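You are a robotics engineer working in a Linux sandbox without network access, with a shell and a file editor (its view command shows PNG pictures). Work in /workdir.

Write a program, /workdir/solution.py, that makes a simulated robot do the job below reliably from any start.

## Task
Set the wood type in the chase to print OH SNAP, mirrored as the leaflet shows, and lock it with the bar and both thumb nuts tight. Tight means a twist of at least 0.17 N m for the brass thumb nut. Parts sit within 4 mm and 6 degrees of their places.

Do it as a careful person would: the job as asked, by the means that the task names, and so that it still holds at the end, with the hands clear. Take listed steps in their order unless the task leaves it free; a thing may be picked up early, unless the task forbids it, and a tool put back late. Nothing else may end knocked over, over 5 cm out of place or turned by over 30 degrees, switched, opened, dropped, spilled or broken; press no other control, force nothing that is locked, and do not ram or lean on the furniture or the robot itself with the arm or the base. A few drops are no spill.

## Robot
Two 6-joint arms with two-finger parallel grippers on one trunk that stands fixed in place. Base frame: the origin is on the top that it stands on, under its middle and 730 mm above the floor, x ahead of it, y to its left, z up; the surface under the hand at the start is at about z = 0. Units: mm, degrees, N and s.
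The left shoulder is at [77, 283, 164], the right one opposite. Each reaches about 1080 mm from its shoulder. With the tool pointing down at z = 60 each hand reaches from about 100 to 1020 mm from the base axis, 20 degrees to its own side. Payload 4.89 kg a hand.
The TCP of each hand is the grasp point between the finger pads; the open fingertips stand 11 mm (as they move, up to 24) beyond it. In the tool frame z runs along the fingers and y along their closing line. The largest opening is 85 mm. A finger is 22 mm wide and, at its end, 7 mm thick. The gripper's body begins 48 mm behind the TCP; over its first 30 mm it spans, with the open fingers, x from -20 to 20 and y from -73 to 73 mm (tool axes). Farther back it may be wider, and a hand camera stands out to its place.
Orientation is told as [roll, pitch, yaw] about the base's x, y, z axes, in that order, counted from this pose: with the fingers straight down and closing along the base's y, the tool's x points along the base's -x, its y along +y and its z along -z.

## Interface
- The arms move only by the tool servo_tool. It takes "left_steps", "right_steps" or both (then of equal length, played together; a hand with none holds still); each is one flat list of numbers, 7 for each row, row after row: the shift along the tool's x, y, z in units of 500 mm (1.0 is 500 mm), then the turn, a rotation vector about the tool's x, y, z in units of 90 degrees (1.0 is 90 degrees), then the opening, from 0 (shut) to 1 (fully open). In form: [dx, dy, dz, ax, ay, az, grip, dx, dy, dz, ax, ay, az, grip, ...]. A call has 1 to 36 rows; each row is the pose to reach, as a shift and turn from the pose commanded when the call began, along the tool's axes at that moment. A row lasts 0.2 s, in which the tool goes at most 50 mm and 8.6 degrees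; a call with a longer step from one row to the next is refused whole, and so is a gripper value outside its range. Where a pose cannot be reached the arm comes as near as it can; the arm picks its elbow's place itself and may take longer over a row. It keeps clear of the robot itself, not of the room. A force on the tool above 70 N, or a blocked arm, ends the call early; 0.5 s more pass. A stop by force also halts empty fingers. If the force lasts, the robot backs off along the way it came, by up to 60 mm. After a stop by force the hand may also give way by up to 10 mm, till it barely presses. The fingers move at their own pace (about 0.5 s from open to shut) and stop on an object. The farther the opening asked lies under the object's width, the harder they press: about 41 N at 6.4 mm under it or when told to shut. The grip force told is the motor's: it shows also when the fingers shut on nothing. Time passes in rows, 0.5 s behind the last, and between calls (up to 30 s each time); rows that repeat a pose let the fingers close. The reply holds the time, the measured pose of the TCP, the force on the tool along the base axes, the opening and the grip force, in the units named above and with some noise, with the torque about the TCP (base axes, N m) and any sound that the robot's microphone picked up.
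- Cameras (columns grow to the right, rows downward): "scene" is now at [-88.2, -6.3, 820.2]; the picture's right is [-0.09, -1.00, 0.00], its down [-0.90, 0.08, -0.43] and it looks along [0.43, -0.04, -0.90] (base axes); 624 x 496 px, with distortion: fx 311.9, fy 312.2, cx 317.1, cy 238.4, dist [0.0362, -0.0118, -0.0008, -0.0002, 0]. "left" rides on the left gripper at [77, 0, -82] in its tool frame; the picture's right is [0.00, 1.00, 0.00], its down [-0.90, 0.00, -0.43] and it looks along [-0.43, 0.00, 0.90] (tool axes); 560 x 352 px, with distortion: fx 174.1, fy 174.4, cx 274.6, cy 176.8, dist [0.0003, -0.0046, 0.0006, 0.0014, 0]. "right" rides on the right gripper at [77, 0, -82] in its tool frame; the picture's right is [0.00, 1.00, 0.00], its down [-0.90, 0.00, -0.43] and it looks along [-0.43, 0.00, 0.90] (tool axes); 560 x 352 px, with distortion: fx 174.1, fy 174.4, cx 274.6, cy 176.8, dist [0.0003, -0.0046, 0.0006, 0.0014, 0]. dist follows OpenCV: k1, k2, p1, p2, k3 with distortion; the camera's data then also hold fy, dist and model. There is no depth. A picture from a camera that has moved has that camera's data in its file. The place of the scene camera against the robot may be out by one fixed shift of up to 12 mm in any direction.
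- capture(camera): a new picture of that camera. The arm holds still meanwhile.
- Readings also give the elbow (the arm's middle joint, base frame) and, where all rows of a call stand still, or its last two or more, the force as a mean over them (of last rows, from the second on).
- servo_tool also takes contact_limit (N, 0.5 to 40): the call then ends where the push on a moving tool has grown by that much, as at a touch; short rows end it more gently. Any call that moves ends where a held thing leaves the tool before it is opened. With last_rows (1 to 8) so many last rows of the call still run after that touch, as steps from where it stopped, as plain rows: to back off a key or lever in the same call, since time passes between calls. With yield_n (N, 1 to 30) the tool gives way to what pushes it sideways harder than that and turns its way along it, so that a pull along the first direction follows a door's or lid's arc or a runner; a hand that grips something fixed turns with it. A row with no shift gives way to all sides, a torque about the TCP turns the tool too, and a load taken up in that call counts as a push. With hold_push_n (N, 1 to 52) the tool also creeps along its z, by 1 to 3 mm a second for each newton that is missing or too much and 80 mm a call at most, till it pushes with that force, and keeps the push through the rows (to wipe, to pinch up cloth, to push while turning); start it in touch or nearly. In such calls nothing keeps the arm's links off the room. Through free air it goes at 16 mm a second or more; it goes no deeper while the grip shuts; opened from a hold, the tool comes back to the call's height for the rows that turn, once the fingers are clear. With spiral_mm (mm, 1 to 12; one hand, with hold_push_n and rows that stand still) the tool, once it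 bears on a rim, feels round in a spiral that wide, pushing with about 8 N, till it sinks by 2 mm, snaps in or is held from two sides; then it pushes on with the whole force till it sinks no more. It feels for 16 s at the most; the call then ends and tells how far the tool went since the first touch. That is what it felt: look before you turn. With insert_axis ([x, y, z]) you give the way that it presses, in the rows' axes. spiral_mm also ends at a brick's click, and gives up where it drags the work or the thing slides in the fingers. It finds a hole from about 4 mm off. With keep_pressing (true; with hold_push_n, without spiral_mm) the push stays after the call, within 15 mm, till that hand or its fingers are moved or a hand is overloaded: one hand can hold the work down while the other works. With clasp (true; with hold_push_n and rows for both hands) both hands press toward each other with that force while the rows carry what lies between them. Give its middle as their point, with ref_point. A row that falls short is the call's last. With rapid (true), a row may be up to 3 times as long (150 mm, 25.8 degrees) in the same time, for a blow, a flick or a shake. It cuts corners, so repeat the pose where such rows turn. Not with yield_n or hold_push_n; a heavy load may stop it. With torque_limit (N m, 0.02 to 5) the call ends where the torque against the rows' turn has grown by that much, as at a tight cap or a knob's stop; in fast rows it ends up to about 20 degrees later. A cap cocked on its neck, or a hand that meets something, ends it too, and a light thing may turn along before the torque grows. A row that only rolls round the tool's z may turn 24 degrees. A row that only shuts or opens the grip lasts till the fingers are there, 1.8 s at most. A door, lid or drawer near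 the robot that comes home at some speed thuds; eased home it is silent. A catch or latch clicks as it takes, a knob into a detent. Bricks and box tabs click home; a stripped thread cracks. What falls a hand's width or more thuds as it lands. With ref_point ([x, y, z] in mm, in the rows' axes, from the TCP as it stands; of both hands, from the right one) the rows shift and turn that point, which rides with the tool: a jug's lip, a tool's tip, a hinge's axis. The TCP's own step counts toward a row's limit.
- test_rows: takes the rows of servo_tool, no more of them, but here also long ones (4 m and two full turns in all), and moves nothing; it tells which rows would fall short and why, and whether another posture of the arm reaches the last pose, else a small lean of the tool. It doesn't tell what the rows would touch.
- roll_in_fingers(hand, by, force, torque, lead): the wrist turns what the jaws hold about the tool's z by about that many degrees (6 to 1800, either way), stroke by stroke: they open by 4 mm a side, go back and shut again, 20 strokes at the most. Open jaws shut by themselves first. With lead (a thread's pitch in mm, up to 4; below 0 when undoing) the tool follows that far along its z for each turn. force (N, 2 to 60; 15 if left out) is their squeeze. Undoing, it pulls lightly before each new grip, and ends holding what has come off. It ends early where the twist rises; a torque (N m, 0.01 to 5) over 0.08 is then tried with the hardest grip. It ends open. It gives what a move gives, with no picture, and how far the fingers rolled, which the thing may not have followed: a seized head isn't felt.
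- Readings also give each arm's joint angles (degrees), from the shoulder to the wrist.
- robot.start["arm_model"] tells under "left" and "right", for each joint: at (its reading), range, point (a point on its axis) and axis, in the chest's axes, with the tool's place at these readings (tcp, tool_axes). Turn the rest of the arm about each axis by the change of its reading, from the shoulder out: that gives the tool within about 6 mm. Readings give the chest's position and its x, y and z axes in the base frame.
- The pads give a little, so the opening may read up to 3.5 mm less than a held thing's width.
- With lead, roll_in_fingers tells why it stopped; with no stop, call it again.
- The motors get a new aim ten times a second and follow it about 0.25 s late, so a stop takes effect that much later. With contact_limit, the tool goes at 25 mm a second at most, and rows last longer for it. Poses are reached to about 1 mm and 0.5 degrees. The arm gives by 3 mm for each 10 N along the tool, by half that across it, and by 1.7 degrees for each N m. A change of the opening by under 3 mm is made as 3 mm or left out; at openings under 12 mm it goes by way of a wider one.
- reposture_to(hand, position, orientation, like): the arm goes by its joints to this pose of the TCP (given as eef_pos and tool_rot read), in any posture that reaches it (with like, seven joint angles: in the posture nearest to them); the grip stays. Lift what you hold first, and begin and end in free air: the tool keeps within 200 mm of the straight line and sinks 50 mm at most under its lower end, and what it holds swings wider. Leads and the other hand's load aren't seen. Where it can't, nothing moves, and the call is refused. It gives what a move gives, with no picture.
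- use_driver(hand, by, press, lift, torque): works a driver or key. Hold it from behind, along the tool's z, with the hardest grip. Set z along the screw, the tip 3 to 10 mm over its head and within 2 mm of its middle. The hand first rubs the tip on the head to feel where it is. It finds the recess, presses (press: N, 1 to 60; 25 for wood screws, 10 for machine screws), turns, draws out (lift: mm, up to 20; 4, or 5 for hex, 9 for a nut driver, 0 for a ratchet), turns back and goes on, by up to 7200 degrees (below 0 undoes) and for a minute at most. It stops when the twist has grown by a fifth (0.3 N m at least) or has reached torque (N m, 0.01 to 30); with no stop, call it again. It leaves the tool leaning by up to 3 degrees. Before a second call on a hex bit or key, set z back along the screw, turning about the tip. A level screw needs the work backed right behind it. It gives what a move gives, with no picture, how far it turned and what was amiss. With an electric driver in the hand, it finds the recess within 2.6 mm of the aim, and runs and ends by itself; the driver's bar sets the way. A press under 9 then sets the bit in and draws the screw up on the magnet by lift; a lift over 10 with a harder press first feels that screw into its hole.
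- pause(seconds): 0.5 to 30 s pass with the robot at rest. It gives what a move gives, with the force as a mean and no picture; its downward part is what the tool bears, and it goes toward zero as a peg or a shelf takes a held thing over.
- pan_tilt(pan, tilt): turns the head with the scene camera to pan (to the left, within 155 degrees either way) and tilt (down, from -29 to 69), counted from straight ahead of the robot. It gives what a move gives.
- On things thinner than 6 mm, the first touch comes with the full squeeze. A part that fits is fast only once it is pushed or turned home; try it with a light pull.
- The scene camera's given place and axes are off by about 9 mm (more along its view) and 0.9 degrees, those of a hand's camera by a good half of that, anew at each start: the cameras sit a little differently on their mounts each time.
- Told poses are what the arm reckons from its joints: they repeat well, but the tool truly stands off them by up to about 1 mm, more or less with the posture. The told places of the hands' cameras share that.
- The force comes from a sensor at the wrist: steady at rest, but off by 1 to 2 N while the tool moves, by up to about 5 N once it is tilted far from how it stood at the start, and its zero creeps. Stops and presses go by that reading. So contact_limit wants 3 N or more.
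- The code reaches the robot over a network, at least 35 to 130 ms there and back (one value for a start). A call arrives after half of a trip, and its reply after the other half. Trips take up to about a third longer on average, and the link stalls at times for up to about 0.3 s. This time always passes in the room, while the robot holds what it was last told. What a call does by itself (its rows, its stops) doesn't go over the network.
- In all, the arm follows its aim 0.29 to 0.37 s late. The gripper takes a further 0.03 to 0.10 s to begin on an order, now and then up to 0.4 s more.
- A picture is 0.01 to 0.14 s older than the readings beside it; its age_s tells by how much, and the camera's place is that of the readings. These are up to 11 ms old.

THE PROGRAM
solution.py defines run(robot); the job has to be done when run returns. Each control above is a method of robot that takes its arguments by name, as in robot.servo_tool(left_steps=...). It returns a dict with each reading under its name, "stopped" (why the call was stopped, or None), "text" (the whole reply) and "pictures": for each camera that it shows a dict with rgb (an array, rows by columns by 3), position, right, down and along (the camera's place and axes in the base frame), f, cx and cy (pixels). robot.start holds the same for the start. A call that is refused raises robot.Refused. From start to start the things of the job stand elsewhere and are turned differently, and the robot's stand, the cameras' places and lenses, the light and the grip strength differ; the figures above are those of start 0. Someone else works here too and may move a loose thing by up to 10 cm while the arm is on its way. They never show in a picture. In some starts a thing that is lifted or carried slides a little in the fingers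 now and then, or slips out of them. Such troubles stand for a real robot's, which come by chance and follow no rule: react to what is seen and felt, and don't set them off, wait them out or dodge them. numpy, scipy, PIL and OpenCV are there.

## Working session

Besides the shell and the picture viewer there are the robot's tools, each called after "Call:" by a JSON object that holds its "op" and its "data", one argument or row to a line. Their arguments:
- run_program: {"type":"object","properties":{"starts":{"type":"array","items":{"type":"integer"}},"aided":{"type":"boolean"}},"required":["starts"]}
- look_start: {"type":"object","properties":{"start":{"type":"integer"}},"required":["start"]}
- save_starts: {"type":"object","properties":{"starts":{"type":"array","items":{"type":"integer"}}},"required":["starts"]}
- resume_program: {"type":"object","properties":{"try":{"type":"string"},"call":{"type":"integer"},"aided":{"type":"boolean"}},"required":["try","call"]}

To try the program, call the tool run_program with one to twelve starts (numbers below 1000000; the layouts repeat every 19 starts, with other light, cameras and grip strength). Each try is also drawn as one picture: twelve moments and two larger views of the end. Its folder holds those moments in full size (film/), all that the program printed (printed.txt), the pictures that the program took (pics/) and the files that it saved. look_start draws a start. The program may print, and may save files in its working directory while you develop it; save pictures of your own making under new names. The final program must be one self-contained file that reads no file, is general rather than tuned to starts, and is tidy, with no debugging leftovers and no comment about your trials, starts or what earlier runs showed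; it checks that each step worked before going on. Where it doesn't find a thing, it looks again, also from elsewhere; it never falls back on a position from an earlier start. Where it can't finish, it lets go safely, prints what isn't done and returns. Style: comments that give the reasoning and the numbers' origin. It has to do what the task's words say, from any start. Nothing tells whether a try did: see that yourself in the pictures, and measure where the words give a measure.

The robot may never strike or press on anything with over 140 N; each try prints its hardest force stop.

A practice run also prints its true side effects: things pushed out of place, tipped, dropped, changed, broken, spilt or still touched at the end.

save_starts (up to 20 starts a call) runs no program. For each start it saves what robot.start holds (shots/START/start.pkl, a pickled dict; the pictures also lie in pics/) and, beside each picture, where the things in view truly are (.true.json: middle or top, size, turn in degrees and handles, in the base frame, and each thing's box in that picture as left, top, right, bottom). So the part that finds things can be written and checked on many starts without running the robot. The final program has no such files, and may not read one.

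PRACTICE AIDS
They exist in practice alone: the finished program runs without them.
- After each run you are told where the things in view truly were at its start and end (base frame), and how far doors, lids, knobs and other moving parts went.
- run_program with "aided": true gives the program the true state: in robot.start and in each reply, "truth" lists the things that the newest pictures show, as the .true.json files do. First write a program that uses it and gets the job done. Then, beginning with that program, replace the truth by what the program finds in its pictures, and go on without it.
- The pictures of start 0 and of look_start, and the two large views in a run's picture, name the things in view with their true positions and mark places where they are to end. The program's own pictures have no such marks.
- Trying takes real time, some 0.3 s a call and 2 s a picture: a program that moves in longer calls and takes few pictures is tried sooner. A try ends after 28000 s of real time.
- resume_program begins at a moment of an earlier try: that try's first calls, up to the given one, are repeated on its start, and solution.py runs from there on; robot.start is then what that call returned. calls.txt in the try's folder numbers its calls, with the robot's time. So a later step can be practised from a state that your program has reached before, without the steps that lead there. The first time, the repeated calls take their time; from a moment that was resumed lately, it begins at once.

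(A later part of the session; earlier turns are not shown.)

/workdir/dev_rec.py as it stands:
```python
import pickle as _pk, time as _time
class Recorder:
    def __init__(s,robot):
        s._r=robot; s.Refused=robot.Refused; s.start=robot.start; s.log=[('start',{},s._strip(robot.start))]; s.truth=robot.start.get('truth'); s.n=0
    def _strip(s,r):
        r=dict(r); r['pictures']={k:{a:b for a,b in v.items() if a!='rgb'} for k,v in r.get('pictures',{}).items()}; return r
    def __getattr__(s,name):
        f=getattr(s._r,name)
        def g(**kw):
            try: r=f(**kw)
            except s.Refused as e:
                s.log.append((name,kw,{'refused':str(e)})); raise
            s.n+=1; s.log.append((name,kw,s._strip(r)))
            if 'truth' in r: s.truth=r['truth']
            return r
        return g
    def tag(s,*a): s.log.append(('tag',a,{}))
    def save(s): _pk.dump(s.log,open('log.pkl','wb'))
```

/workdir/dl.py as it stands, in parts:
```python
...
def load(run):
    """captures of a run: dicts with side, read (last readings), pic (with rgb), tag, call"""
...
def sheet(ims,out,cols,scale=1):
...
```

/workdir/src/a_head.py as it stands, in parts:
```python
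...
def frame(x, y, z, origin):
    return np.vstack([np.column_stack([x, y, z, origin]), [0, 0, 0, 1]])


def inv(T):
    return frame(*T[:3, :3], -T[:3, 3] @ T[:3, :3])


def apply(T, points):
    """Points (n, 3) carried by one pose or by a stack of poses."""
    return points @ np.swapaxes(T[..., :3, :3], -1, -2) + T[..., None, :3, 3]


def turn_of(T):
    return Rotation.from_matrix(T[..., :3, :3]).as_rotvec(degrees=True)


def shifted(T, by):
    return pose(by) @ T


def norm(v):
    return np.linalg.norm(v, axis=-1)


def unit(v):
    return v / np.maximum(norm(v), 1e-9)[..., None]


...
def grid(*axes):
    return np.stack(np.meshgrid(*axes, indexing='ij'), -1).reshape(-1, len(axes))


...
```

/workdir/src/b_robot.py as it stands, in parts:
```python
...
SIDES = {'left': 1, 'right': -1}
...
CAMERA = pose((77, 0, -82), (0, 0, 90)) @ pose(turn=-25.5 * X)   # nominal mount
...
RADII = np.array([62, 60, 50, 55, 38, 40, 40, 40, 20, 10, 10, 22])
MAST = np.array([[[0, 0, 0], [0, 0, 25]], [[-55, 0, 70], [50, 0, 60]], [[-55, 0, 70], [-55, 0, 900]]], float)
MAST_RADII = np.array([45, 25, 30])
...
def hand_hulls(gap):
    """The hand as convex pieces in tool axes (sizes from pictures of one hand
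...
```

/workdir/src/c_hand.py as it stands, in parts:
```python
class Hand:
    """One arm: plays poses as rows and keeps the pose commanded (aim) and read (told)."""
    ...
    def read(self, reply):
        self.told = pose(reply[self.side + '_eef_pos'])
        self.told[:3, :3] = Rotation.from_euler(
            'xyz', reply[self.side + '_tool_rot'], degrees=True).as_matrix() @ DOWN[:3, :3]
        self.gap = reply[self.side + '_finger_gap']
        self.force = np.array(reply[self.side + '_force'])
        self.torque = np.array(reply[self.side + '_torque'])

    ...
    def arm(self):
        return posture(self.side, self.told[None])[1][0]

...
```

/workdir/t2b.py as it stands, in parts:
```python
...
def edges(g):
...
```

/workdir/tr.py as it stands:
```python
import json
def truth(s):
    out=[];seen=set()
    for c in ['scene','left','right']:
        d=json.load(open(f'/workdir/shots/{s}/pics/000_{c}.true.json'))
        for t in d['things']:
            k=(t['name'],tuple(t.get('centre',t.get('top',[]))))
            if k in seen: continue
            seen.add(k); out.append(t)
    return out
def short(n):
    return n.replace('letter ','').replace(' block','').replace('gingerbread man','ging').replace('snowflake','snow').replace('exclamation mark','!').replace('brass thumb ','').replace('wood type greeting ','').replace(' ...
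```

View /workdir/v/a.png

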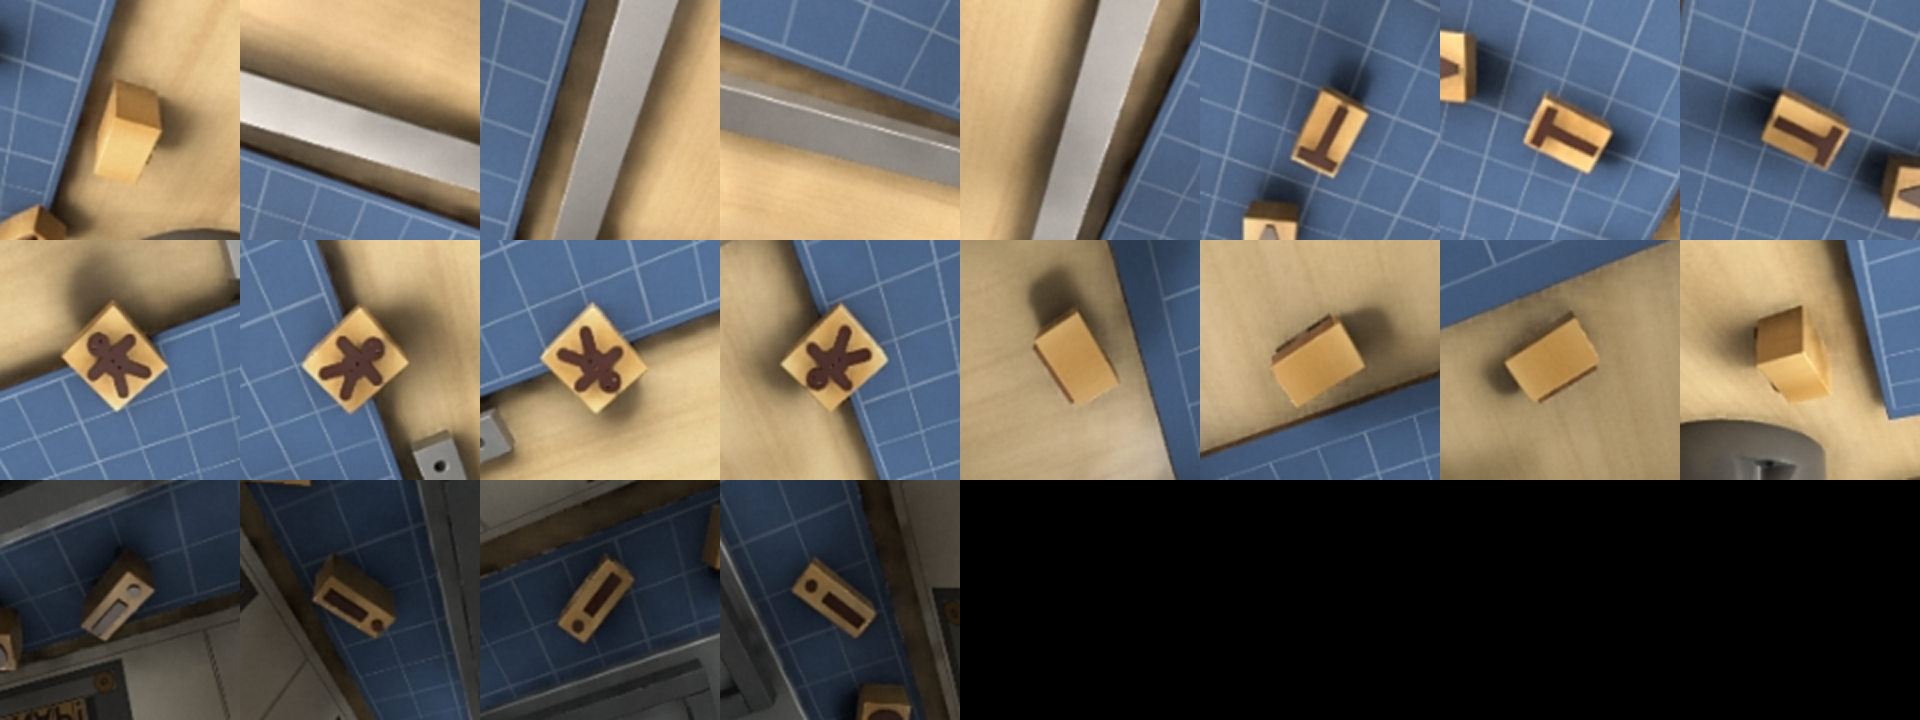

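Call:
{"op": "run_program", "data": {
  "starts": [19,1,3,4,5,6,7,8,9],
  "aided": true
}}

```text
start 19: the program ran to its end; ended at 250 s after 140 calls; force stops 0; side effects: none; picture: runs/007_start19/film.png
truly, at the start (base frame, mm): gingerbread man block middle [256.0, -369.0, 23.0], turned -141.0 degrees; letter o block middle [377.0, 221.0, 23.0], turned 159.0 degrees; letter h block middle [381.0, -437.0, 17.0], turned 167.0 degrees; snowflake block middle [242.0, 378.0, 17.0], turned -90.0 degrees; letter s block middle [475.0, -33.0, 23.0], turned -118.0 degrees; letter n block middle [204.0, 240.0, 23.0], turned -110.0 degrees; letter a block middle [366.0, 334.0, 23.0], turned -123.0 degrees; letter p block middle [193.0, -121.0, 23.0], turned -158.0 degrees; exclamation mark block middle [441.0, 161.0, 23.0], turned -122.0 degrees; line spacer middle [457.0, 288.0, 17.0], turned 111.0 degrees; locking bar middle [186.0, 14.0, 16.0], turned 68.0 degrees; brass thumb nut middle [337.0, -225.0, 16.0], turned 18.0 degrees; brass thumb nut middle [308.0, -434.0, 5.0], turned 111.0 degrees; wood type greeting leaflet middle [610.0, -30.0, 133.0], turned -90.0 degrees; printing chase middle [370.0, -30.0, 27.0], turned -90.0 degrees; letter e block middle [345.0, -280.0, 23.0], turned -83.0 degrees
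truly, at the end (base frame, mm): gingerbread man block middle [256.0, -369.0, 23.0], turned -141.0 degrees; letter o block middle [377.0, 221.0, 23.0], turned 159.0 degrees; letter h block middle [381.0, -437.0, 17.0], turned 167.0 degrees; letter s block middle [475.0, -33.0, 23.0], turned -118.0 degrees; letter n block middle [204.0, 240.0, 23.0], turned -110.0 degrees; letter a block middle [366.0, 334.0, 23.0], turned -123.0 degrees; letter p block middle [193.0, -121.0, 23.0], turned -158.0 degrees; exclamation mark block middle [441.0, 161.0, 23.0], turned -122.0 degrees; line spacer middle [457.0, 288.0, 17.0], turned 111.0 degrees; locking bar middle [186.0, 14.0, 16.0], turned 68.0 degrees; brass thumb nut middle [337.0, -225.0, 16.0], turned 18.0 degrees; brass thumb nut middle [308.0, -434.0, 5.0], turned 111.0 degrees; white tray middle [230.0, -630.0, 14.0], turned -90.0 degrees; box leaflet middle [519.0, 880.0, 133.0], turned -90.0 degrees
no survey left -70 330 180

start 1: the program ran to its end; ended at 240 s after 128 calls; force stops 0; side effects: none; picture: runs/007_start1/film.png
truly, at the start (base frame, mm): gingerbread man block middle [179.0, -69.0, 19.0], turned 79.0 degrees; letter o block middle [294.0, 253.0, 23.0], turned 38.0 degrees; letter h block middle [526.0, -179.0, 13.0], turned 101.0 degrees; snowflake block middle [219.0, 365.0, 23.0], turned 179.0 degrees; letter s block middle [482.0, 53.0, 23.0], turned -88.0 degrees; letter n block middle [151.0, 257.0, 12.0], turned 107.0 degrees; letter a block middle [300.0, 449.0, 23.0], turned -80.0 degrees; letter p block middle [214.0, -272.0, 23.0], turned -21.0 degrees; exclamation mark block middle [474.0, 138.0, 23.0], turned 157.0 degrees; line spacer middle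 [402.0, 437.0, 17.0], turned -119.0 degrees; locking bar middle [265.0, 47.0, 17.0], turned -87.0 degrees; brass thumb nut middle [476.0, -1.0, 16.0], turned 12.0 degrees; brass thumb nut middle [386.0, -285.0, 16.0], turned -160.0 degrees; wood type greeting leaflet middle [610.0, 70.0, 133.0], turned -90.0 degrees; printing chase middle [370.0, 70.0, 27.0], turned -90.0 degrees; blue project board middle [345.0, 70.0, 6.0], turned -90.0 degrees
truly, at the end (base frame, mm): gingerbread man block middle [179.0, -69.0, 19.0], turned 79.0 degrees; letter o block middle [294.0, 253.0, 23.0], turned 38.0 degrees; letter h block middle [526.0, -179.0, 13.0], turned 101.0 degrees; letter s block middle [482.0, 53.0, 23.0], turned -88.0 degrees; letter n block middle [151.0, 257.0, 12.0], turned 107.0 degrees; letter p block middle [214.0, -272.0, 23.0], turned -21.0 degrees; exclamation mark block middle [474.0, 138.0, 23.0], turned 157.0 degrees; line spacer middle [402.0, 437.0, 17.0], turned -119.0 degrees; locking bar middle [265.0, 47.0, 17.0], turned -87.0 degrees; brass thumb nut middle [476.0, -1.0, 16.0], turned 12.0 degrees; brass thumb nut middle [386.0, -285.0, 16.0], turned -160.0 degrees; white tray middle [230.0, -530.0, 14.0], turned -90.0 degrees
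no survey right -70 330 180

start 3: the program ran to its end; ended at 251 s after 135 calls; force stops 0; side effects: none; picture: runs/007_start3/film.png
truly, at the start (base frame, mm): gingerbread man block middle [231.0, -122.0, 23.0], turned -7.0 degrees; letter o block middle [354.0, 188.0, 23.0], turned -92.0 degrees; letter h block middle [328.0, -426.0, 23.0], turned -81.0 degrees; snowflake block middle [194.0, 192.0, 23.0], turned 95.0 degrees; letter s block middle [428.0, -261.0, 23.0], turned -80.0 degrees; letter n block middle [230.0, 273.0, 23.0], turned 33.0 degrees; letter a block middle [426.0, 300.0, 23.0], turned 179.0 degrees; letter p block middle [158.0, -289.0, 12.0], turned 29.0 degrees; exclamation mark block middle [353.0, 82.0, 23.0], turned -99.0 degrees; line spacer middle [486.0, 230.0, 17.0], turned 147.0 degrees; locking bar middle [121.0, 9.0, 6.0], turned 91.0 degrees; brass thumb nut middle [296.0, -281.0, 16.0], turned -154.0 degrees; brass thumb nut middle [468.0, -327.0, 16.0], turned 146.0 degrees; wood type greeting leaflet middle [612.0, -84.0, 133.0], turned -89.0 degrees; printing chase middle [370.0, -80.0, 27.0], turned -90.0 degrees; blue project board middle [345.0, -80.0, 6.0], turned -90.0 degrees
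truly, at the end (base frame, mm): gingerbread man block middle [231.0, -122.0, 23.0], turned -7.0 degrees; letter o block middle [354.0, 188.0, 23.0], turned -92.0 degrees; letter h block middle [328.0, -426.0, 23.0], turned -81.0 degrees; snowflake block middle [194.0, 192.0, 23.0], turned 95.0 degrees; letter s block middle [428.0, -261.0, 23.0], turned -80.0 degrees; letter n block middle [230.0, 273.0, 23.0], turned 33.0 degrees; letter a block middle [426.0, 300.0, 23.0], turned 179.0 degrees; letter p block middle [158.0, -289.0, 12.0], turned 29.0 degrees; exclamation mark block middle [353.0, 82.0, 23.0], turned -99.0 degrees; line spacer middle [486.0, 230.0, 17.0], turned 147.0 degrees; locking bar middle [121.0, 9.0, 6.0], turned 91.0 degrees; brass thumb nut middle [296.0, -281.0, 16.0], turned -154.0 degrees; brass thumb nut middle [468.0, -327.0, 16.0], turned 146.0 degrees; box leaflet middle [519.0, 830.0, 133.0], turned -90.0 degrees; letter e block middle [345.0, -330.0, 23.0], turned -83.0 degrees; white tray middle [230.0, -680.0, 14.0], turned -90.0 degrees
no survey left -70 330 180

start 4: the program ran to its end; ended at 265 s after 147 calls; force stops 0; side effects: none; picture: runs/007_start4/film.png
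truly, at the start (base frame, mm): gingerbread man block middle [183.0, 25.0, 23.0], turned 127.0 degrees; letter o block middle [319.0, 314.0, 23.0], turned 177.0 degrees; letter h block middle [403.0, -252.0, 23.0], turned -168.0 degrees; snowflake block middle [122.0, 288.0, 17.0], turned -174.0 degrees; letter s block middle [429.0, -90.0, 23.0], turned -23.0 degrees; letter n block middle [155.0, 136.0, 23.0], turned 75.0 degrees; letter a block middle [247.0, 388.0, 23.0], turned -32.0 degrees; letter p block middle [180.0, -291.0, 23.0], turned -3.0 degrees; exclamation mark block middle [348.0, 198.0, 23.0], turned 20.0 degrees; line spacer middle [386.0, 371.0, 17.0], turned -165.0 degrees; locking bar middle [134.0, -89.0, 16.0], turned -173.0 degrees; brass thumb nut middle [258.0, -158.0, 16.0], turned 50.0 degrees; brass thumb nut middle [382.0, -351.0, 16.0], turned 179.0 degrees; wood type greeting leaflet middle [566.0, 15.0, 133.0], turned -90.0 degrees; printing chase middle [320.0, 20.0, 27.0], turned -90.0 degrees; blue project board middle [295.0, 20.0, 6.0], turned -90.0 degrees
truly, at the end (base frame, mm): gingerbread man block middle [183.0, 25.0, 23.0], turned 127.0 degrees; letter o block middle [319.0, 314.0, 23.0], turned 177.0 degrees; letter h block middle [403.0, -252.0, 23.0], turned -168.0 degrees; snowflake block middle [122.0, 288.0, 17.0], turned -174.0 degrees; letter s block middle [429.0, -90.0, 23.0], turned -23.0 degrees; letter n block middle [155.0, 136.0, 23.0], turned 75.0 degrees; letter p block middle [180.0, -291.0, 23.0], turned -3.0 degrees; exclamation mark block middle [348.0, 198.0, 23.0], turned 20.0 degrees; line spacer middle [386.0, 371.0, 17.0], turned -165.0 degrees; locking bar middle [134.0, -89.0, 16.0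], turned -173.0 degrees; brass thumb nut middle [258.0, -158.0, 16.0], turned 50.0 degrees; brass thumb nut middle [382.0, -351.0, 16.0], turned 179.0 degrees
no survey right -70 330 180

start 5: the program ran to its end; ended at 289 s after 179 calls; force stops 0; side effects: none; picture: runs/007_start5/film.png
truly, at the start (base frame, mm): gingerbread man block middle [120.0, -20.0, 17.0], turned -82.0 degrees; letter o block middle [274.0, 408.0, 23.0], turned 175.0 degrees; letter h block middle [483.0, -300.0, 13.0], turned 6.0 degrees; snowflake block middle [186.0, 189.0, 23.0], turned 106.0 degrees; letter s block middle [433.0, -176.0, 23.0], turned 176.0 degrees; letter n block middle [122.0, 269.0, 12.0], turned -89.0 degrees; letter a block middle [335.0, 279.0, 23.0], turned -112.0 degrees; letter p block middle [155.0, -208.0, 23.0], turned -11.0 degrees; exclamation mark block middle [285.0, 219.0, 23.0], turned -29.0 degrees; line spacer middle [456.0, 330.0, 16.0], turned 40.0 degrees; locking bar middle [94.0, -138.0, 14.0], turned 170.0 degrees; brass thumb nut middle [433.0, -91.0, 16.0], turned 82.0 degrees; brass thumb nut middle [387.0, -315.0, 16.0], turned 165.0 degrees; wood type greeting leaflet middle [562.0, 13.0, 133.0], turned -90.0 degrees; printing chase middle [320.0, 20.0, 27.0], turned -90.0 degrees; blue project board middle [295.0, 20.0, 6.0], turned -90.0 degrees
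truly, at the end (base frame, mm): gingerbread man block middle [120.0, -20.0, 17.0], turned -82.0 degrees; letter h block middle [483.0, -300.0, 13.0], turned 6.0 degrees; snowflake block middle [242.0, 209.0, 23.0], turned 109.0 degrees; letter s block middle [433.0, -176.0, 23.0], turned 176.0 degrees; letter n block middle [122.0, 269.0, 12.0], turned -89.0 degrees; letter a block middle [335.0, 279.0, 23.0], turned -112.0 degrees; letter p block middle [155.0, -208.0, 23.0], turned -11.0 degrees; exclamation mark block middle [285.0, 219.0, 23.0], turned -29.0 degrees; line spacer middle [456.0, 330.0, 16.0], turned 40.0 degrees; locking bar middle [94.0, -138.0, 14.0], turned 170.0 degrees; brass thumb nut middle [433.0, -91.0, 16.0], turned 82.0 degrees; brass thumb nut middle [387.0, -315.0, 16.0], turned 165.0 degrees
no survey right -70 330 180

start 6: the program ran to its end; ended at 243 s after 148 calls; force stops 0; side effects: none; picture: runs/007_start6/film.png
truly, at the start (base frame, mm): gingerbread man block middle [183.0, -74.0, 23.0], turned 76.0 degrees; letter o block middle [260.0, 312.0, 23.0], turned 136.0 degrees; letter h block middle [350.0, -330.0, 23.0], turned 40.0 degrees; letter s block middle [276.0, -186.0, 23.0], turned -109.0 degrees; letter n block middle [125.0, 19.0, 17.0], turned -93.0 degrees; letter a block middle [467.0, 331.0, 17.0], turned -105.0 degrees; letter p block middle [119.0, -34.0, 12.0], turned 8.0 degrees; exclamation mark block middle [352.0, -127.0, 23.0], turned 5.0 degrees; line spacer middle [366.0, 329.0, 17.0], turned -33.0 degrees; locking bar middle [48.0, 225.0, 6.0], turned -83.0 degrees; brass thumb nut middle [420.0, -86.0, 16.0], turned 56.0 degrees; brass thumb nut middle [416.0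, -266.0, 16.0], turned -54.0 degrees; wood type greeting leaflet middle [565.0, 40.0, 133.0], turned -89.0 degrees; printing chase middle [320.0, 20.0, 27.0], turned -90.0 degrees; blue project board middle [295.0, 20.0, 6.0], turned -90.0 degrees; letter e block middle [295.0, -230.0, 23.0], turned -83.0 degrees
truly, at the end (base frame, mm): gingerbread man block middle [183.0, -74.0, 23.0], turned 76.0 degrees; letter o block middle [260.0, 312.0, 23.0], turned 136.0 degrees; letter h block middle [350.0, -330.0, 23.0], turned 40.0 degrees; snowflake block middle [213.0, 392.0, 23.0], turned 117.0 degrees; letter s block middle [276.0, -186.0, 23.0], turned -109.0 degrees; letter n block middle [125.0, 19.0, 17.0], turned -93.0 degrees; letter a block middle [467.0, 331.0, 17.0], turned -105.0 degrees; letter p block middle [119.0, -34.0, 12.0], turned 8.0 degrees; exclamation mark block middle [352.0, -127.0, 23.0], turned 5.0 degrees; line spacer middle [366.0, 329.0, 17.0], turned -33.0 degrees; locking bar middle [48.0, 225.0, 6.0], turned -83.0 degrees; brass thumb nut middle [420.0, -86.0, 16.0], turned 56.0 degrees; brass thumb nut middle [416.0, -266.0, 16.0], turned -54.0 degrees
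no survey right -70 330 180

start 7: the program ran to its end; ended at 345 s after 162 calls; force stops 0; side effects: none; picture: runs/007_start7/film.png
truly, at the start (base frame, mm): gingerbread man block middle [175.0, -135.0, 18.0], turned -104.0 degrees; letter o block middle [398.0, 151.0, 23.0], turned -64.0 degrees; letter h block middle [328.0, -426.0, 23.0], turned 91.0 degrees; snowflake block middle [203.0, 225.0, 23.0], turned -166.0 degrees; letter s block middle [458.0, -248.0, 23.0], turned -161.0 degrees; letter n block middle [248.0, -118.0, 23.0], turned -171.0 degrees; letter a block middle [318.0, 267.0, 23.0], turned 156.0 degrees; letter p block middle [285.0, -323.0, 23.0], turned 110.0 degrees; exclamation mark block middle [413.0, 100.0, 23.0], turned 28.0 degrees; line spacer middle [521.0, 200.0, 9.0], turned 86.0 degrees; locking bar middle [181.0, 34.0, 14.0], turned -96.0 degrees; brass thumb nut middle [485.0, -139.0, 16.0], turned -109.0 degrees; brass thumb nut middle [492.0, -330.0, 16.0], turned -58.0 degrees; wood type greeting leaflet middle [610.0, -80.0, 133.0], turned -90.0 degrees; printing chase middle [370.0, -80.0, 27.0], turned -90.0 degrees; letter e block middle [345.0, -330.0, 23.0], turned -83.0 degrees
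truly, at the end (base frame, mm): gingerbread man block middle [175.0, -135.0, 18.0], turned -104.0 degrees; letter o block middle [398.0, 151.0, 23.0], turned -64.0 degrees; letter h block middle [328.0, -426.0, 23.0], turned 91.0 degrees; snowflake block middle [203.0, 225.0, 23.0], turned -166.0 degrees; letter s block middle [458.0, -248.0, 23.0], turned -161.0 degrees; letter n block middle [248.0, -118.0, 23.0], turned -171.0 degrees; letter a block middle [318.0, 267.0, 23.0], turned 156.0 degrees; letter p block middle [285.0, -323.0, 23.0], turned 110.0 degrees; exclamation mark block middle [413.0, 100.0, 23.0], turned 28.0 degrees; line spacer middle [521.0, 200.0, 9.0], turned 86.0 degrees; locking bar middle [181.0, 34.0, 14.0], turned -96.0 degrees; brass thumb nut middle [485.0, -139.0, 16.0], turned -109.0 degrees; brass thumb nut middle [492.0, -330.0, 16.0], turned -58.0 degrees; box leaflet middle [519.0, 830.0, 133.0], turned -90.0 degrees; letter e block middle [345.0, -330.0, 23.0], turned -83.0 degrees; white tray middle [230.0, -680.0, 14.0], turned -90.0 degrees
no survey left -70 330 180

start 8: the program ran to its end; ended at 254 s after 139 calls; force stops 0; side effects: none; picture: runs/007_start8/film.png
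truly, at the start (base frame, mm): gingerbread man block middle [225.0, -299.0, 23.0], turned 48.0 degrees; letter o block middle [356.0, 248.0, 23.0], turned 118.0 degrees; letter h block middle [334.0, -464.0, 23.0], turned 92.0 degrees; snowflake block middle [172.0, 240.0, 18.0], turned -64.0 degrees; letter s block middle [448.0, -262.0, 23.0], turned -156.0 degrees; letter n block middle [180.0, 126.0, 19.0], turned -30.0 degrees; letter a block middle [411.0, 299.0, 23.0], turned -135.0 degrees; letter p block middle [161.0, -141.0, 12.0], turned -147.0 degrees; exclamation mark block middle [372.0, 82.0, 23.0], turned 55.0 degrees; line spacer middle [302.0, 323.0, 15.0], turned 92.0 degrees; locking bar middle [240.0, -80.0, 17.0], turned -92.0 degrees; brass thumb nut middle [402.0, -263.0, 16.0], turned 115.0 degrees; brass thumb nut middle [413.0, -417.0, 16.0], turned -177.0 degrees; wood type greeting leaflet middle [610.0, -80.0, 133.0], turned -90.0 degrees; printing chase middle [370.0, -80.0, 27.0], turned -90.0 degrees; letter e block middle [345.0, -330.0, 23.0], turned -83.0 degrees
truly, at the end (base frame, mm): gingerbread man block middle [225.0, -299.0, 23.0], turned 48.0 degrees; letter o block middle [356.0, 248.0, 23.0], turned 118.0 degrees; letter h block middle [334.0, -464.0, 23.0], turned 92.0 degrees; snowflake block middle [172.0, 240.0, 18.0], turned -64.0 degrees; letter s block middle [448.0, -262.0, 23.0], turned -156.0 degrees; letter n block middle [180.0, 126.0, 19.0], turned -30.0 degrees; letter a block middle [411.0, 299.0, 23.0], turned -135.0 degrees; letter p block middle [161.0, -141.0, 12.0], turned -147.0 degrees; exclamation mark block middle [372.0, 82.0, 23.0], turned 55.0 degrees; line spacer middle [302.0, 323.0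, 15.0], turned 92.0 degrees; locking bar middle [240.0, -80.0, 17.0], turned -92.0 degrees; brass thumb nut middle [402.0, -263.0, 16.0], turned 115.0 degrees; brass thumb nut middle [413.0, -417.0, 16.0], turned -177.0 degrees; box leaflet middle [519.0, 830.0, 133.0], turned -90.0 degrees; letter e block middle [345.0, -330.0, 23.0], turned -83.0 degrees; white tray middle [230.0, -680.0, 14.0], turned -90.0 degrees
no survey left -70 330 180

start 9: the program ran to its end; ended at 199 s after 180 calls; force stops 0; side effects: none; picture: runs/007_start9/film.png
truly, at the start (base frame, mm): gingerbread man block middle [172.0, -221.0, 16.0], turned -174.0 degrees; letter o block middle [327.0, 187.0, 23.0], turned -12.0 degrees; letter h block middle [471.0, -488.0, 23.0], turned 114.0 degrees; snowflake block middle [172.0, 8.0, 17.0], turned 175.0 degrees; letter s block middle [435.0, -328.0, 23.0], turned 5.0 degrees; letter n block middle [225.0, 213.0, 23.0], turned -74.0 degrees; letter a block middle [313.0, 244.0, 23.0], turned -134.0 degrees; exclamation mark block middle [488.0, -4.0, 23.0], turned 20.0 degrees; line spacer middle [461.0, 161.0, 17.0], turned -70.0 degrees; locking bar middle [231.0, -170.0, 17.0], turned 90.0 degrees; brass thumb nut middle [396.0, -279.0, 16.0], turned 113.0 degrees; brass thumb nut middle [377.0, -501.0, 16.0], turned 42.0 degrees; wood type greeting leaflet middle [610.0, -130.0, 133.0], turned -90.0 degrees; letter e block middle [345.0, -380.0, 23.0], turned -83.0 degrees; printing chase middle [370.0, -130.0, 27.0], turned -90.0 degrees
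truly, at the end (base frame, mm): gingerbread man block middle [172.0, -221.0, 16.0], turned -174.0 degrees; letter o block middle [327.0, 187.0, 23.0], turned -12.0 degrees; letter h block middle [471.0, -488.0, 23.0], turned 114.0 degrees; snowflake block middle [172.0, 8.0, 17.0], turned 175.0 degrees; letter s block middle [435.0, -328.0, 23.0], turned 5.0 degrees; letter n block middle [225.0, 213.0, 23.0], turned -74.0 degrees; letter a block middle [313.0, 244.0, 23.0], turned -134.0 degrees; exclamation mark block middle [488.0, -4.0, 23.0], turned 20.0 degrees; line spacer middle [461.0, 161.0, 17.0], turned -70.0 degrees; locking bar middle [231.0, -170.0, 17.0], turned 90.0 degrees; brass thumb nut middle [396.0, -279.0, 16.0], turned 113.0 degrees; brass thumb nut middle [377.0, -501.0, 16.0], turned 42.0 degrees; box leaflet middle [518.0, 780.0, 133.0], turned -90.0 degrees; letter e block middle [345.0, -380.0, 23.0], turned -83.0 degrees
no survey left -110 110 130
no survey right -90 300 -90
no survey right -90 160 -90
no survey right -90 20 -90
no survey right -130 70 -175
```

```bash
cd /workdir; ls runs
```

```text
002_start0
003_start0
003_start22
004_start0
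005_start0
006_start2
007_start1
007_start19
007_start3
007_start4
007_start5
007_start6
007_start7
007_start8
007_start9
```

```bash
cd /workdir
cat > src/d_vision.py <<'E'
# ---------------------------------------------------------------------- vision

def sample(image, uv, how=cv2.INTER_LINEAR):
    """Image values at a 2-D array of pixel positions."""
    uv = uv.astype(np.float32)
    return cv2.remap(image, uv[..., 0], uv[..., 1], how, borderMode=cv2.BORDER_REPLICATE)


def blur(image, sigma):
    return cv2.GaussianBlur(image, (0, 0), sigma)


class View:
    """One picture, the camera's pose, and which pixels the robot itself hides."""

    def __init__(self, picture, hand=None, arms=()):
        self.rgb, self.hand = np.asarray(picture['rgb']), hand
        self.focal = np.array([picture['f'], picture.get('fy', picture['f'])])
        self.centre = np.array([picture['cx'], picture['cy']])
        self.dist = picture.get('dist', np.zeros(5))
        self.size = np.array(self.rgb.shape[1::-1])
        # A hand camera's pose is reckoned from the TCP, so that what is seen
        # and what is commanded share one frame.
        self.tool, self.gap = (hand.told, hand.gap) if hand else (None, None)
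        self.fixed = frame(picture['right'], picture['down'], picture['along'], picture['position'])
        self.arms = arms
        self.mask(12)

    @property
    def pose(self):
        return self.tool @ CAMERA @ self.hand.mount if self.hand else self.fixed

    @property
    def eye(self):
        return self.pose[:3, 3]

    def project(self, points):
        """Pixels of points (..., 3); points behind or far beside the lens land far outside."""
        T = self.pose
        q = (points - T[:3, 3]) @ T[:3, :3]
        xy = q[..., :2] / np.maximum(q[..., 2:], 1e-3)
        xy = xy * np.minimum(1, 2.4 / np.maximum(norm(xy), 1e-9))[..., None]
        x, y = xy[..., 0], xy[..., 1]
        r2 = x * x + y * y
        k1, k2, p1, p2, k3 = self.dist
        gain = 1 + r2 * (k1 + r2 * (k2 + r2 * k3))
        uv = np.stack([x * gain + 2 * p1 * x * y + p2 * (r2 + 2 * x * x),
                       y * gain + p1 * (r2 + 2 * y * y) + 2 * p2 * x * y], -1)
        return uv * self.focal + self.centre

    def mask(self, margin):
        """Mark the robot's own hand (grown by margin pixels), links and mast."""
        hidden = np.zeros(self.size[::-1], np.uint8)

        def cover(points):
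            cv2.fillConvexPoly(hidden, cv2.convexHull(self.project(points).astype(np.int32)), 1)

        if self.hand:
            for piece in hand_hulls(self.gap)[:-2]:
                cover(apply(self.tool, piece))
            hidden[:] = cv2.dilate(hidden, np.ones((2 * margin + 1,) * 2, np.uint8))
        ball = unit(grid(*[(-1, -0.4, 0.4, 1)] * 3))
        for (a, b), radius in self.arms:
            for t in np.linspace(0, 1, int(norm(b - a) / 30) + 2):
                middle = a + t * (b - a)
                if (middle - self.eye) @ self.pose[:3, 2] > 0.5 * radius:
                    cover(middle + ball * (radius + 8))
        self.hidden = hidden > 0

    def shows(self, uv, through_hand=False):
        inside = ((uv > 4) & (uv < self.size - 5)).all(-1)
        if through_hand:
            return inside
        u, v = np.moveaxis(np.clip(uv, 0, self.size - 1).astype(int), -1, 0)
        return inside & ~self.hidden[v, u]

    def tint(self, name):
        """Logarithms of colour ratios, which shadows hardly change.  'yellow' is
        high on type wood and brass, lower on the table, lowest on letters and board."""
        r, g, b = cv2.split(np.log(blur(self.rgb.astype(np.float32), 0.6) + 8))
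        return {'yellow': g - b, 'red': r - g, 'blue': b - r, 'grey': -np.abs(b - r + 0.03)}[name]


class Shape:
    """A rigid thing as short pieces of edge.  Each piece has a place, the normals
    of its two faces, and is seen if either face is (a ridge) or only if both are."""

    def __init__(self, name, size, tint='yellow'):
        self.name, self.half, self.tint = name, np.array(size) / 2, tint
        self.edges = np.zeros((0, 13))     # place, normal, normal, ridge, rounding, length, contrast
        self.solids = []                   # (low, high) boxes that hide what lies behind them

    def line(self, a, b, first, second, ridge=True, rounding=0.0, contrast=0, spacing=3.0):
        a, b = np.array(a, float), np.array(b, float)
        n = max(1, round(norm(b - a) / spacing))
        places = a + np.outer((np.arange(n) + 0.7) / (n + 0.4), b - a)
        rest = [*first, *second, ridge, rounding, norm(b - a) / n, contrast]
        self.edges = np.vstack([self.edges, np.hstack([places, np.tile(rest, (n, 1))])])

    def box(self, low, high, rounding, spacing=3.0):
        ends = np.array([low, high], float)
        self.solids.append(ends)
        for k, (i, j) in enumerate([(1, 2), (0, 2), (0, 1)]):
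            for s, t in itertools.product((0, 1), repeat=2):
                a = ends[0].copy()
                a[i], a[j] = ends[s, i], ends[t, j]
                self.line(a, a + np.eye(3)[k] * (ends[1] - ends[0]), np.eye(3)[i] * (2 * s - 1),
                          np.eye(3)[j] * (2 * t - 1), True, rounding, 0, spacing)

    def outline(self, points, z, face, wall=1, **options):
        """A closed outline in a level face; the solid lies to its left."""
        for a, b in zip(points, np.roll(points, -1, 0)):
            self.line([*a, z], [*b, z], face * Z, wall * unit(np.cross([*(b - a), 0], Z)), **options)

    def ring(self, x, radius, z, face, hole=False, n=12, **options):
        t = np.arange(n) * 2 * np.pi / n * (-1 if hole else 1)
        points = radius / np.cos(np.pi / n) * np.column_stack([np.cos(t), np.sin(t)]) + [x, 0]
        self.outline(points, z, face, spacing=1e3, **options)

    def seen_from(self, eyes):
        """For eyes (..., 3) in the shape's axes: where each piece appears, the way
        across it, whether it is seen, and +1 where the tint falls across it."""
        place, first, second = self.edges[:, 0:3], self.edges[:, 3:6], self.edges[:, 6:9]
        ridge, rounding, _, contrast = self.edges[:, 9:].T
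        ray = unit(eyes[..., None, :] - place)
        a, b = (ray * first).sum(-1), (ray * second).sum(-1)
        across = unit(np.cross(np.cross(first, second), ray))
        outward = np.where(ridge[:, None] > 0, first + second, second * np.sign(contrast + 0.5)[:, None])
        across *= np.sign((across * outward).sum(-1))[..., None]
        seen = np.where(ridge > 0, np.maximum(a, b) > 0.1, (a > 0.1) & (b > 0))
        contour = (ridge > 0) & (np.minimum(a, b) < 0.1)
        bulge = np.where(contour[..., None], across, unit(first + second))
        falls = np.where(contrast != 0, -1.0, contour * 1.0)
        return place + rounding[:, None] * (bulge - first - second), across, seen, falls


class Thing:
    """A shape at a pose."""

    def __init__(self, shape, T):
        self.shape, self.pose = shape, T

    @property
    def at(self):
        return self.pose[:3, 3]

    def box(self):
        return self.pose, self.shape.half


def behind(points, eye, low, high):
    """Which points a box (a little shrunk, so as to spare its own edges) hides from the eye."""
    way = eye - points + 1e-9
    a, b = (low + 0.5 - points) / way, (high - 0.5 - points) / way
    enter, leave = np.minimum(a, b).max(-1), np.maximum(a, b).min(-1)
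    return (enter < leave) & (leave > 0) & (enter < 1)


def visible_edges(thing, view, others=(), held=False):
    """The thing's edge pieces in the picture: place and way across in space,
    pixel, normal, pixels per mm across, fall of the tint, length."""
    eye = apply(inv(thing.pose), view.eye[None])[0]
    place, across, seen, falls = thing.shape.seen_from(eye)
    for low, high in thing.shape.solids[len(thing.shape.solids) == 1:]:
        seen &= ~behind(place, eye, low, high)
    along = np.cross(thing.shape.edges[:, 3:6], thing.shape.edges[:, 6:9]) @ thing.pose[:3, :3].T
    place, across = apply(thing.pose, place), across @ thing.pose[:3, :3].T
    for T, half in others:
        local = apply(inv(T), np.vstack([place, view.eye]))
        seen &= ~behind(local[:-1], local[-1], -half - 2, half + 2)
    uv, ahead, aside = view.project(np.stack([place, place + 0.1 * along, place + 0.1 * across]))
    normal = unit((ahead - uv) @ [[0, 1], [-1, 0]])
    scale = ((aside - uv) * normal).sum(-1) * 10
    normal *= np.sign(scale)[:, None]
    seen &= view.shows(uv, held) & (np.abs(scale) > 0.1)
    length = thing.shape.edges[:, 11] * norm(ahead - uv) * 10
    return [a[seen] for a in (place, across, uv, normal, np.abs(scale), falls, length)]


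def nearest_edges(image, uv, normal, reach):
    """Offset along each normal to the strongest colour step close by, and its strength."""
    t = np.arange(-reach - 1, reach + 1.1, 0.5)
    line = uv[:, None] + normal[:, None] * t[:, None]
    beside = (normal @ [[0, 1], [-1, 0]])[:, None]
    profile = sum(sample(image, line + k * beside, cv2.INTER_CUBIC).astype(float) for k in (-1, 0, 1)) / 3
    step = norm(profile[:, 2:] - profile[:, :-2]) / (profile.mean((1, 2))[:, None] + 30)
    t = t[1:-1]
    best = np.clip((step * np.exp(-0.5 * (t / reach) ** 2)).argmax(1), 1, len(t) - 2)
    before, peak, after = (step[np.arange(len(uv)), best + k] for k in (-1, 0, 1))
    fine = np.clip(0.5 * (before - after) / np.minimum(before - 2 * peak + after, -1e-9), -1, 1)
    return t[best] + 0.5 * fine, np.where(peak >= np.maximum(before, after), peak, 0)


def fit(thing, views, spread, reaches=(4, 3, 2, 1.5, 1.5), others=(), held=False, mount=None, axes=None):
    """Move a thing (and, if given, the camera mount of a hand) till its edges lie on
    those in the pictures.  spread says how far it may be from where it stands, as
    three shifts and three turns along axes (the base's by default).
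    Returns the share of its edges that were found within 0.8 pixel."""
    axes = np.eye(3) if axes is None else axes
    prior = np.r_[spread, [6, 6, 6, 1, 1, 1] if mount else [1e-6] * 6] ** -2.0
    moved, share = np.zeros(12), 0.0
    for reach in reaches:
        rows, offsets, strengths = [], [], []
        for view in views:
            place, across, uv, normal, scale, _, _ = visible_edges(thing, view, others, held)
            if len(uv):
                offset, strength = nearest_edges(view.rgb, uv, normal, reach)
                lens = view.pose[:3, :3]
                rows.append(scale[:, None] * np.hstack([
                    across @ axes, np.radians(np.cross(place - thing.at, across)) @ axes,
                    -across @ lens, -np.radians(np.cross(place - view.eye, across)) @ lens]))
                offsets.append(offset)
                strengths.append(strength)
        if not rows:
            return 0.0
        J, offset, strength = np.vstack(rows), np.concatenate(offsets), np.concatenate(strengths)
        trust = np.clip((strength - 0.03) / 0.1, 0, 1)     # grain alone makes steps of about 0.03
        step = np.zeros(12)
        for width in (reach / 2, reach / 3, reach / 4, reach / 4):
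            weight = trust / (1 + ((offset - J @ step) / width) ** 2)
            step = np.linalg.solve((J.T * weight) @ J + np.diag(prior), (J.T * weight) @ offset - prior * moved)
        moved += step
        thing.pose = pose(thing.at + axes @ step[:3], axes @ step[3:6]) @ shifted(thing.pose, -thing.at)
        if mount:
            mount.mount = mount.mount @ pose(step[6:9], step[9:])
        share = np.mean((trust > 0.2) & (np.abs(offset - J @ step) < 0.8))
    return share


E
cat > src/e_parts.py <<'E'
def make_chase(r=0.8,rp=0.8,wi=59,wo=71,bi=50.8,bo=62.6,fe=-37.2,h=12):
    chase = Shape('chase', (220, 140, 20), 'grey')
    chase.solids += [np.array(b, float) for b in (((-wo, bi, 0), (wo, bo, h)), ((wi, fe, 0), (wo, bo, h)), ((-wo, fe, 0), (-wi, bo, h)))]
    chase.outline(np.array([(-110, -70), (110, -70), (110, 70), (-110, 70.0)]), 0, 1, rounding=rp, spacing=6)
    rails = np.array([(wi, fe), (wo, fe), (wo, bo), (-wo, bo), (-wo, fe), (-wi, fe), (-wi, bi), (wi, bi)], float)
    chase.outline(rails, h, 1, rounding=r, spacing=5)
    chase.outline(rails, 0, 1, ridge=False, spacing=5)
    return chase
CHASE=make_chase()
E
cat > dv.py <<'E'
import os;os.environ['OMP_NUM_THREADS']='1'
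import glob as _g
for _f in sorted(_g.glob('/workdir/src/*.py')): exec(compile(open(_f).read(),_f,'exec'))
from dl import *
from tr import short
import time,sys
cv2.setNumThreads(1)
np.set_printoptions(suppress=True,precision=2,linewidth=200)
RUNS=['006_start2']+['007_start%d'%k for k in (19,1,3,4,5,6,7,8,9)]
class FR:
    def __init__(s,r): s.start=r
def views_of(run,links=True):
    C,T=load(run);H={s:Hand(FR(C[0]['read']),s) for s in SIDES};V=[]
    for c in C:
        for h in H.values(): h.read(c['read'])
        arms=[(e,r) for h in H.values() for e,r in zip(h.arm()[:3 if h.side==c['side'] else 12],RADII)]+list(zip(MAST,MAST_RADII)) if links else []
        v=View(c['pic'],H.get(c['side']),arms);v.tag=c['tag'] or ('',);v.side=c['side'];v.call=c['call'];v.file=c['file'];V.append(v)
    return V,H,T
def draw(view,things,s=3,crop=None,held=False,mask=False):
    im=view.rgb.copy()
    if mask: im[view.hidden]=im[view.hidden]//2+np.array([0,60,0],'u1')
    im=cv2.resize(im,None,fx=s,fy=s,interpolation=cv2.INTER_CUBIC)
    for t in things:
        _,_,uv,n,_,f,l=visible_edges(t,view,held=held)
        for a,b,c in zip(uv,n,f): cv2.circle(im,tuple(((a+.5)*s-.5).round().astype(int)),1 if s>2 else 0,[(0,255,255),(0,255,0),(255,0,255)][int(c)],-1)
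    if crop is not None:
        u,v=(view.project(np.array(crop[0],float))*s).astype(int);k=crop[1]*s
        u=np.clip(u,0,im.shape[1]);v=np.clip(v,0,im.shape[0]);im=np.pad(im,((k,k),(k,k),(0,0)))[v:v+2*k,u:u+2*k]
    return im
E
cat > t9.py <<'E'
from dv import *
OUT={}
for run in RUNS:
    V,H,T=views_of(run);c=[t for t in T if 'chase' in t['name']][0]['centre']
    for s,h in H.items():
        cal=[v for v in V if v.side==s and v.tag[0]=='cal'];t=Thing(CHASE,pose((c[0],c[1],21),(0,0,-90)));t0=time.time()
        sh=fit(t,cal,(10,10,1,.1,.1,3),(12,8,6,4,3,2,1.5,1.5),mount=h)
        print(run,s,len(cal),t.at-[c[0],c[1],21],turn_of(pose(turn=(0,0,90))@t.pose),h.mount[:3,3],turn_of(h.mount),round(sh,2),round(time.time()-t0,1))
        OUT[run,s]=h.mount
pickle.dump(OUT,open('mounts.pkl','wb'))
for v in V: v.mask(3)
sheet([draw(v,[t],1,mask=True) for v in V[1:5]+V[10:14]+[V[0]]],'v/a.png',3)
E
python3 t9.py
```

```text
006_start2 left 7 [0.16 0.26 0.07] [-0.03 -0.   -0.02] [ -1.64  -0.53 -13.15] [ 0.28 -0.04 -0.36] 0.74 0.1
006_start2 right 7 [ 0.95 -0.16  0.04] [-0.05  0.03  0.37] [ 0.46  1.65 -0.9 ] [-0.13  0.97 -0.2 ] 0.72 0.1
007_start19 left 7 [ 0.24 -0.19 -0.08] [0.01 0.04 0.08] [-0.17  4.14 -5.43] [-0.22 -0.05  0.38] 0.76 0.1
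007_start19 right 7 [ 0.31 -0.03 -0.01] [ 0.01 -0.01 -0.04] [ 2.01 -3.93 -5.04] [0.26 0.11 0.28] 0.75 0.1
007_start1 left 7 [0.13 0.23 0.17] [ 0.02 -0.01  0.05] [ 5.98 -2.39  5.62] [-0.31 -0.13  0.8 ] 0.73 0.1
007_start1 right 7 [0.12 0.03 0.12] [ 0.05 -0.03  0.07] [  5.72  -0.   -13.29] [-0.32  0.27 -0.05] 0.75 0.1
007_start3 left 7 [ 0.51  0.49 -0.72] [ 0.   -0.01  0.12] [ -3.45  -3.36 -12.45] [ 0.11 -0.18 -0.15] 0.81 0.1
007_start3 right 7 [ 0.16 -0.04 -0.46] [ 0.01 -0.02 -0.23] [-0.45 -3.29 -7.17] [-0.27  0.31  0.33] 0.75 0.1
007_start4 left 7 [1.11 0.03 0.03] [-0.   -0.01  0.15] [-1.7   3.21 -1.64] [-0.12  0.43 -0.44] 0.73 0.1
007_start4 right 7 [ 0.36 -0.02 -0.13] [ 0.03 -0.04  0.25] [ 2.04 -8.12  0.43] [ 0.41  0.29 -0.78] 0.63 0.1
007_start5 left 7 [ 0.54  0.77 -0.09] [-0.02 -0.03  0.05] [1.52 0.18 8.06] [ 0.3  -0.24  0.35] 0.68 0.1
007_start5 right 7 [ 0.52 -0.14  0.05] [-0.02  0.   -0.1 ] [-5.55  1.21 -9.16] [ 0.03 -0.04 -0.23] 0.76 0.1
007_start6 left 7 [ 0.45  0.08 -0.65] [0.02 0.02 0.44] [ 4.24 -2.5  -0.19] [-0.18  0.29 -0.06] 0.7 0.1
007_start6 right 7 [ 0.38  0.08 -0.07] [0.04 0.06 0.21] [-4.48  2.21  5.29] [-0.18  0.07  0.  ] 0.69 0.1
007_start7 left 7 [ 1.14  0.26 -0.17] [ 0.02  0.04 -0.33] [-2.37 -1.02  1.1 ] [-0.48 -0.57  0.2 ] 0.71 0.1
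007_start7 right 7 [ 0.11 -0.14 -0.41] [ 0.04 -0.02  0.01] [ 3.01  1.3  -7.45] [ 0.2  -0.18 -0.01] 0.68 0.1
007_start8 left 7 [-0.29 -0.03 -0.46] [ 0.04  0.03 -0.15] [-0.67  1.95 -9.01] [ 0.03 -0.08 -0.49] 0.75 0.1
007_start8 right 7 [ 0.14 -0.05 -0.24] [ 0.03  0.07 -0.06] [1.75 1.1  4.85] [ 0.36  0.62 -0.23] 0.73 0.1
007_start9 left 7 [ 0.55 -0.13  0.24] [-0.01 -0.05  0.26] [0.13 2.51 4.51] [-0.21 -0.14 -0.28] 0.75 0.1
007_start9 right 7 [0.43 0.35 0.02] [-0.02  0.01  0.33] [ 1.02  1.86 -8.62] [-0.11  0.15 -0.06] 0.8 0.1
```

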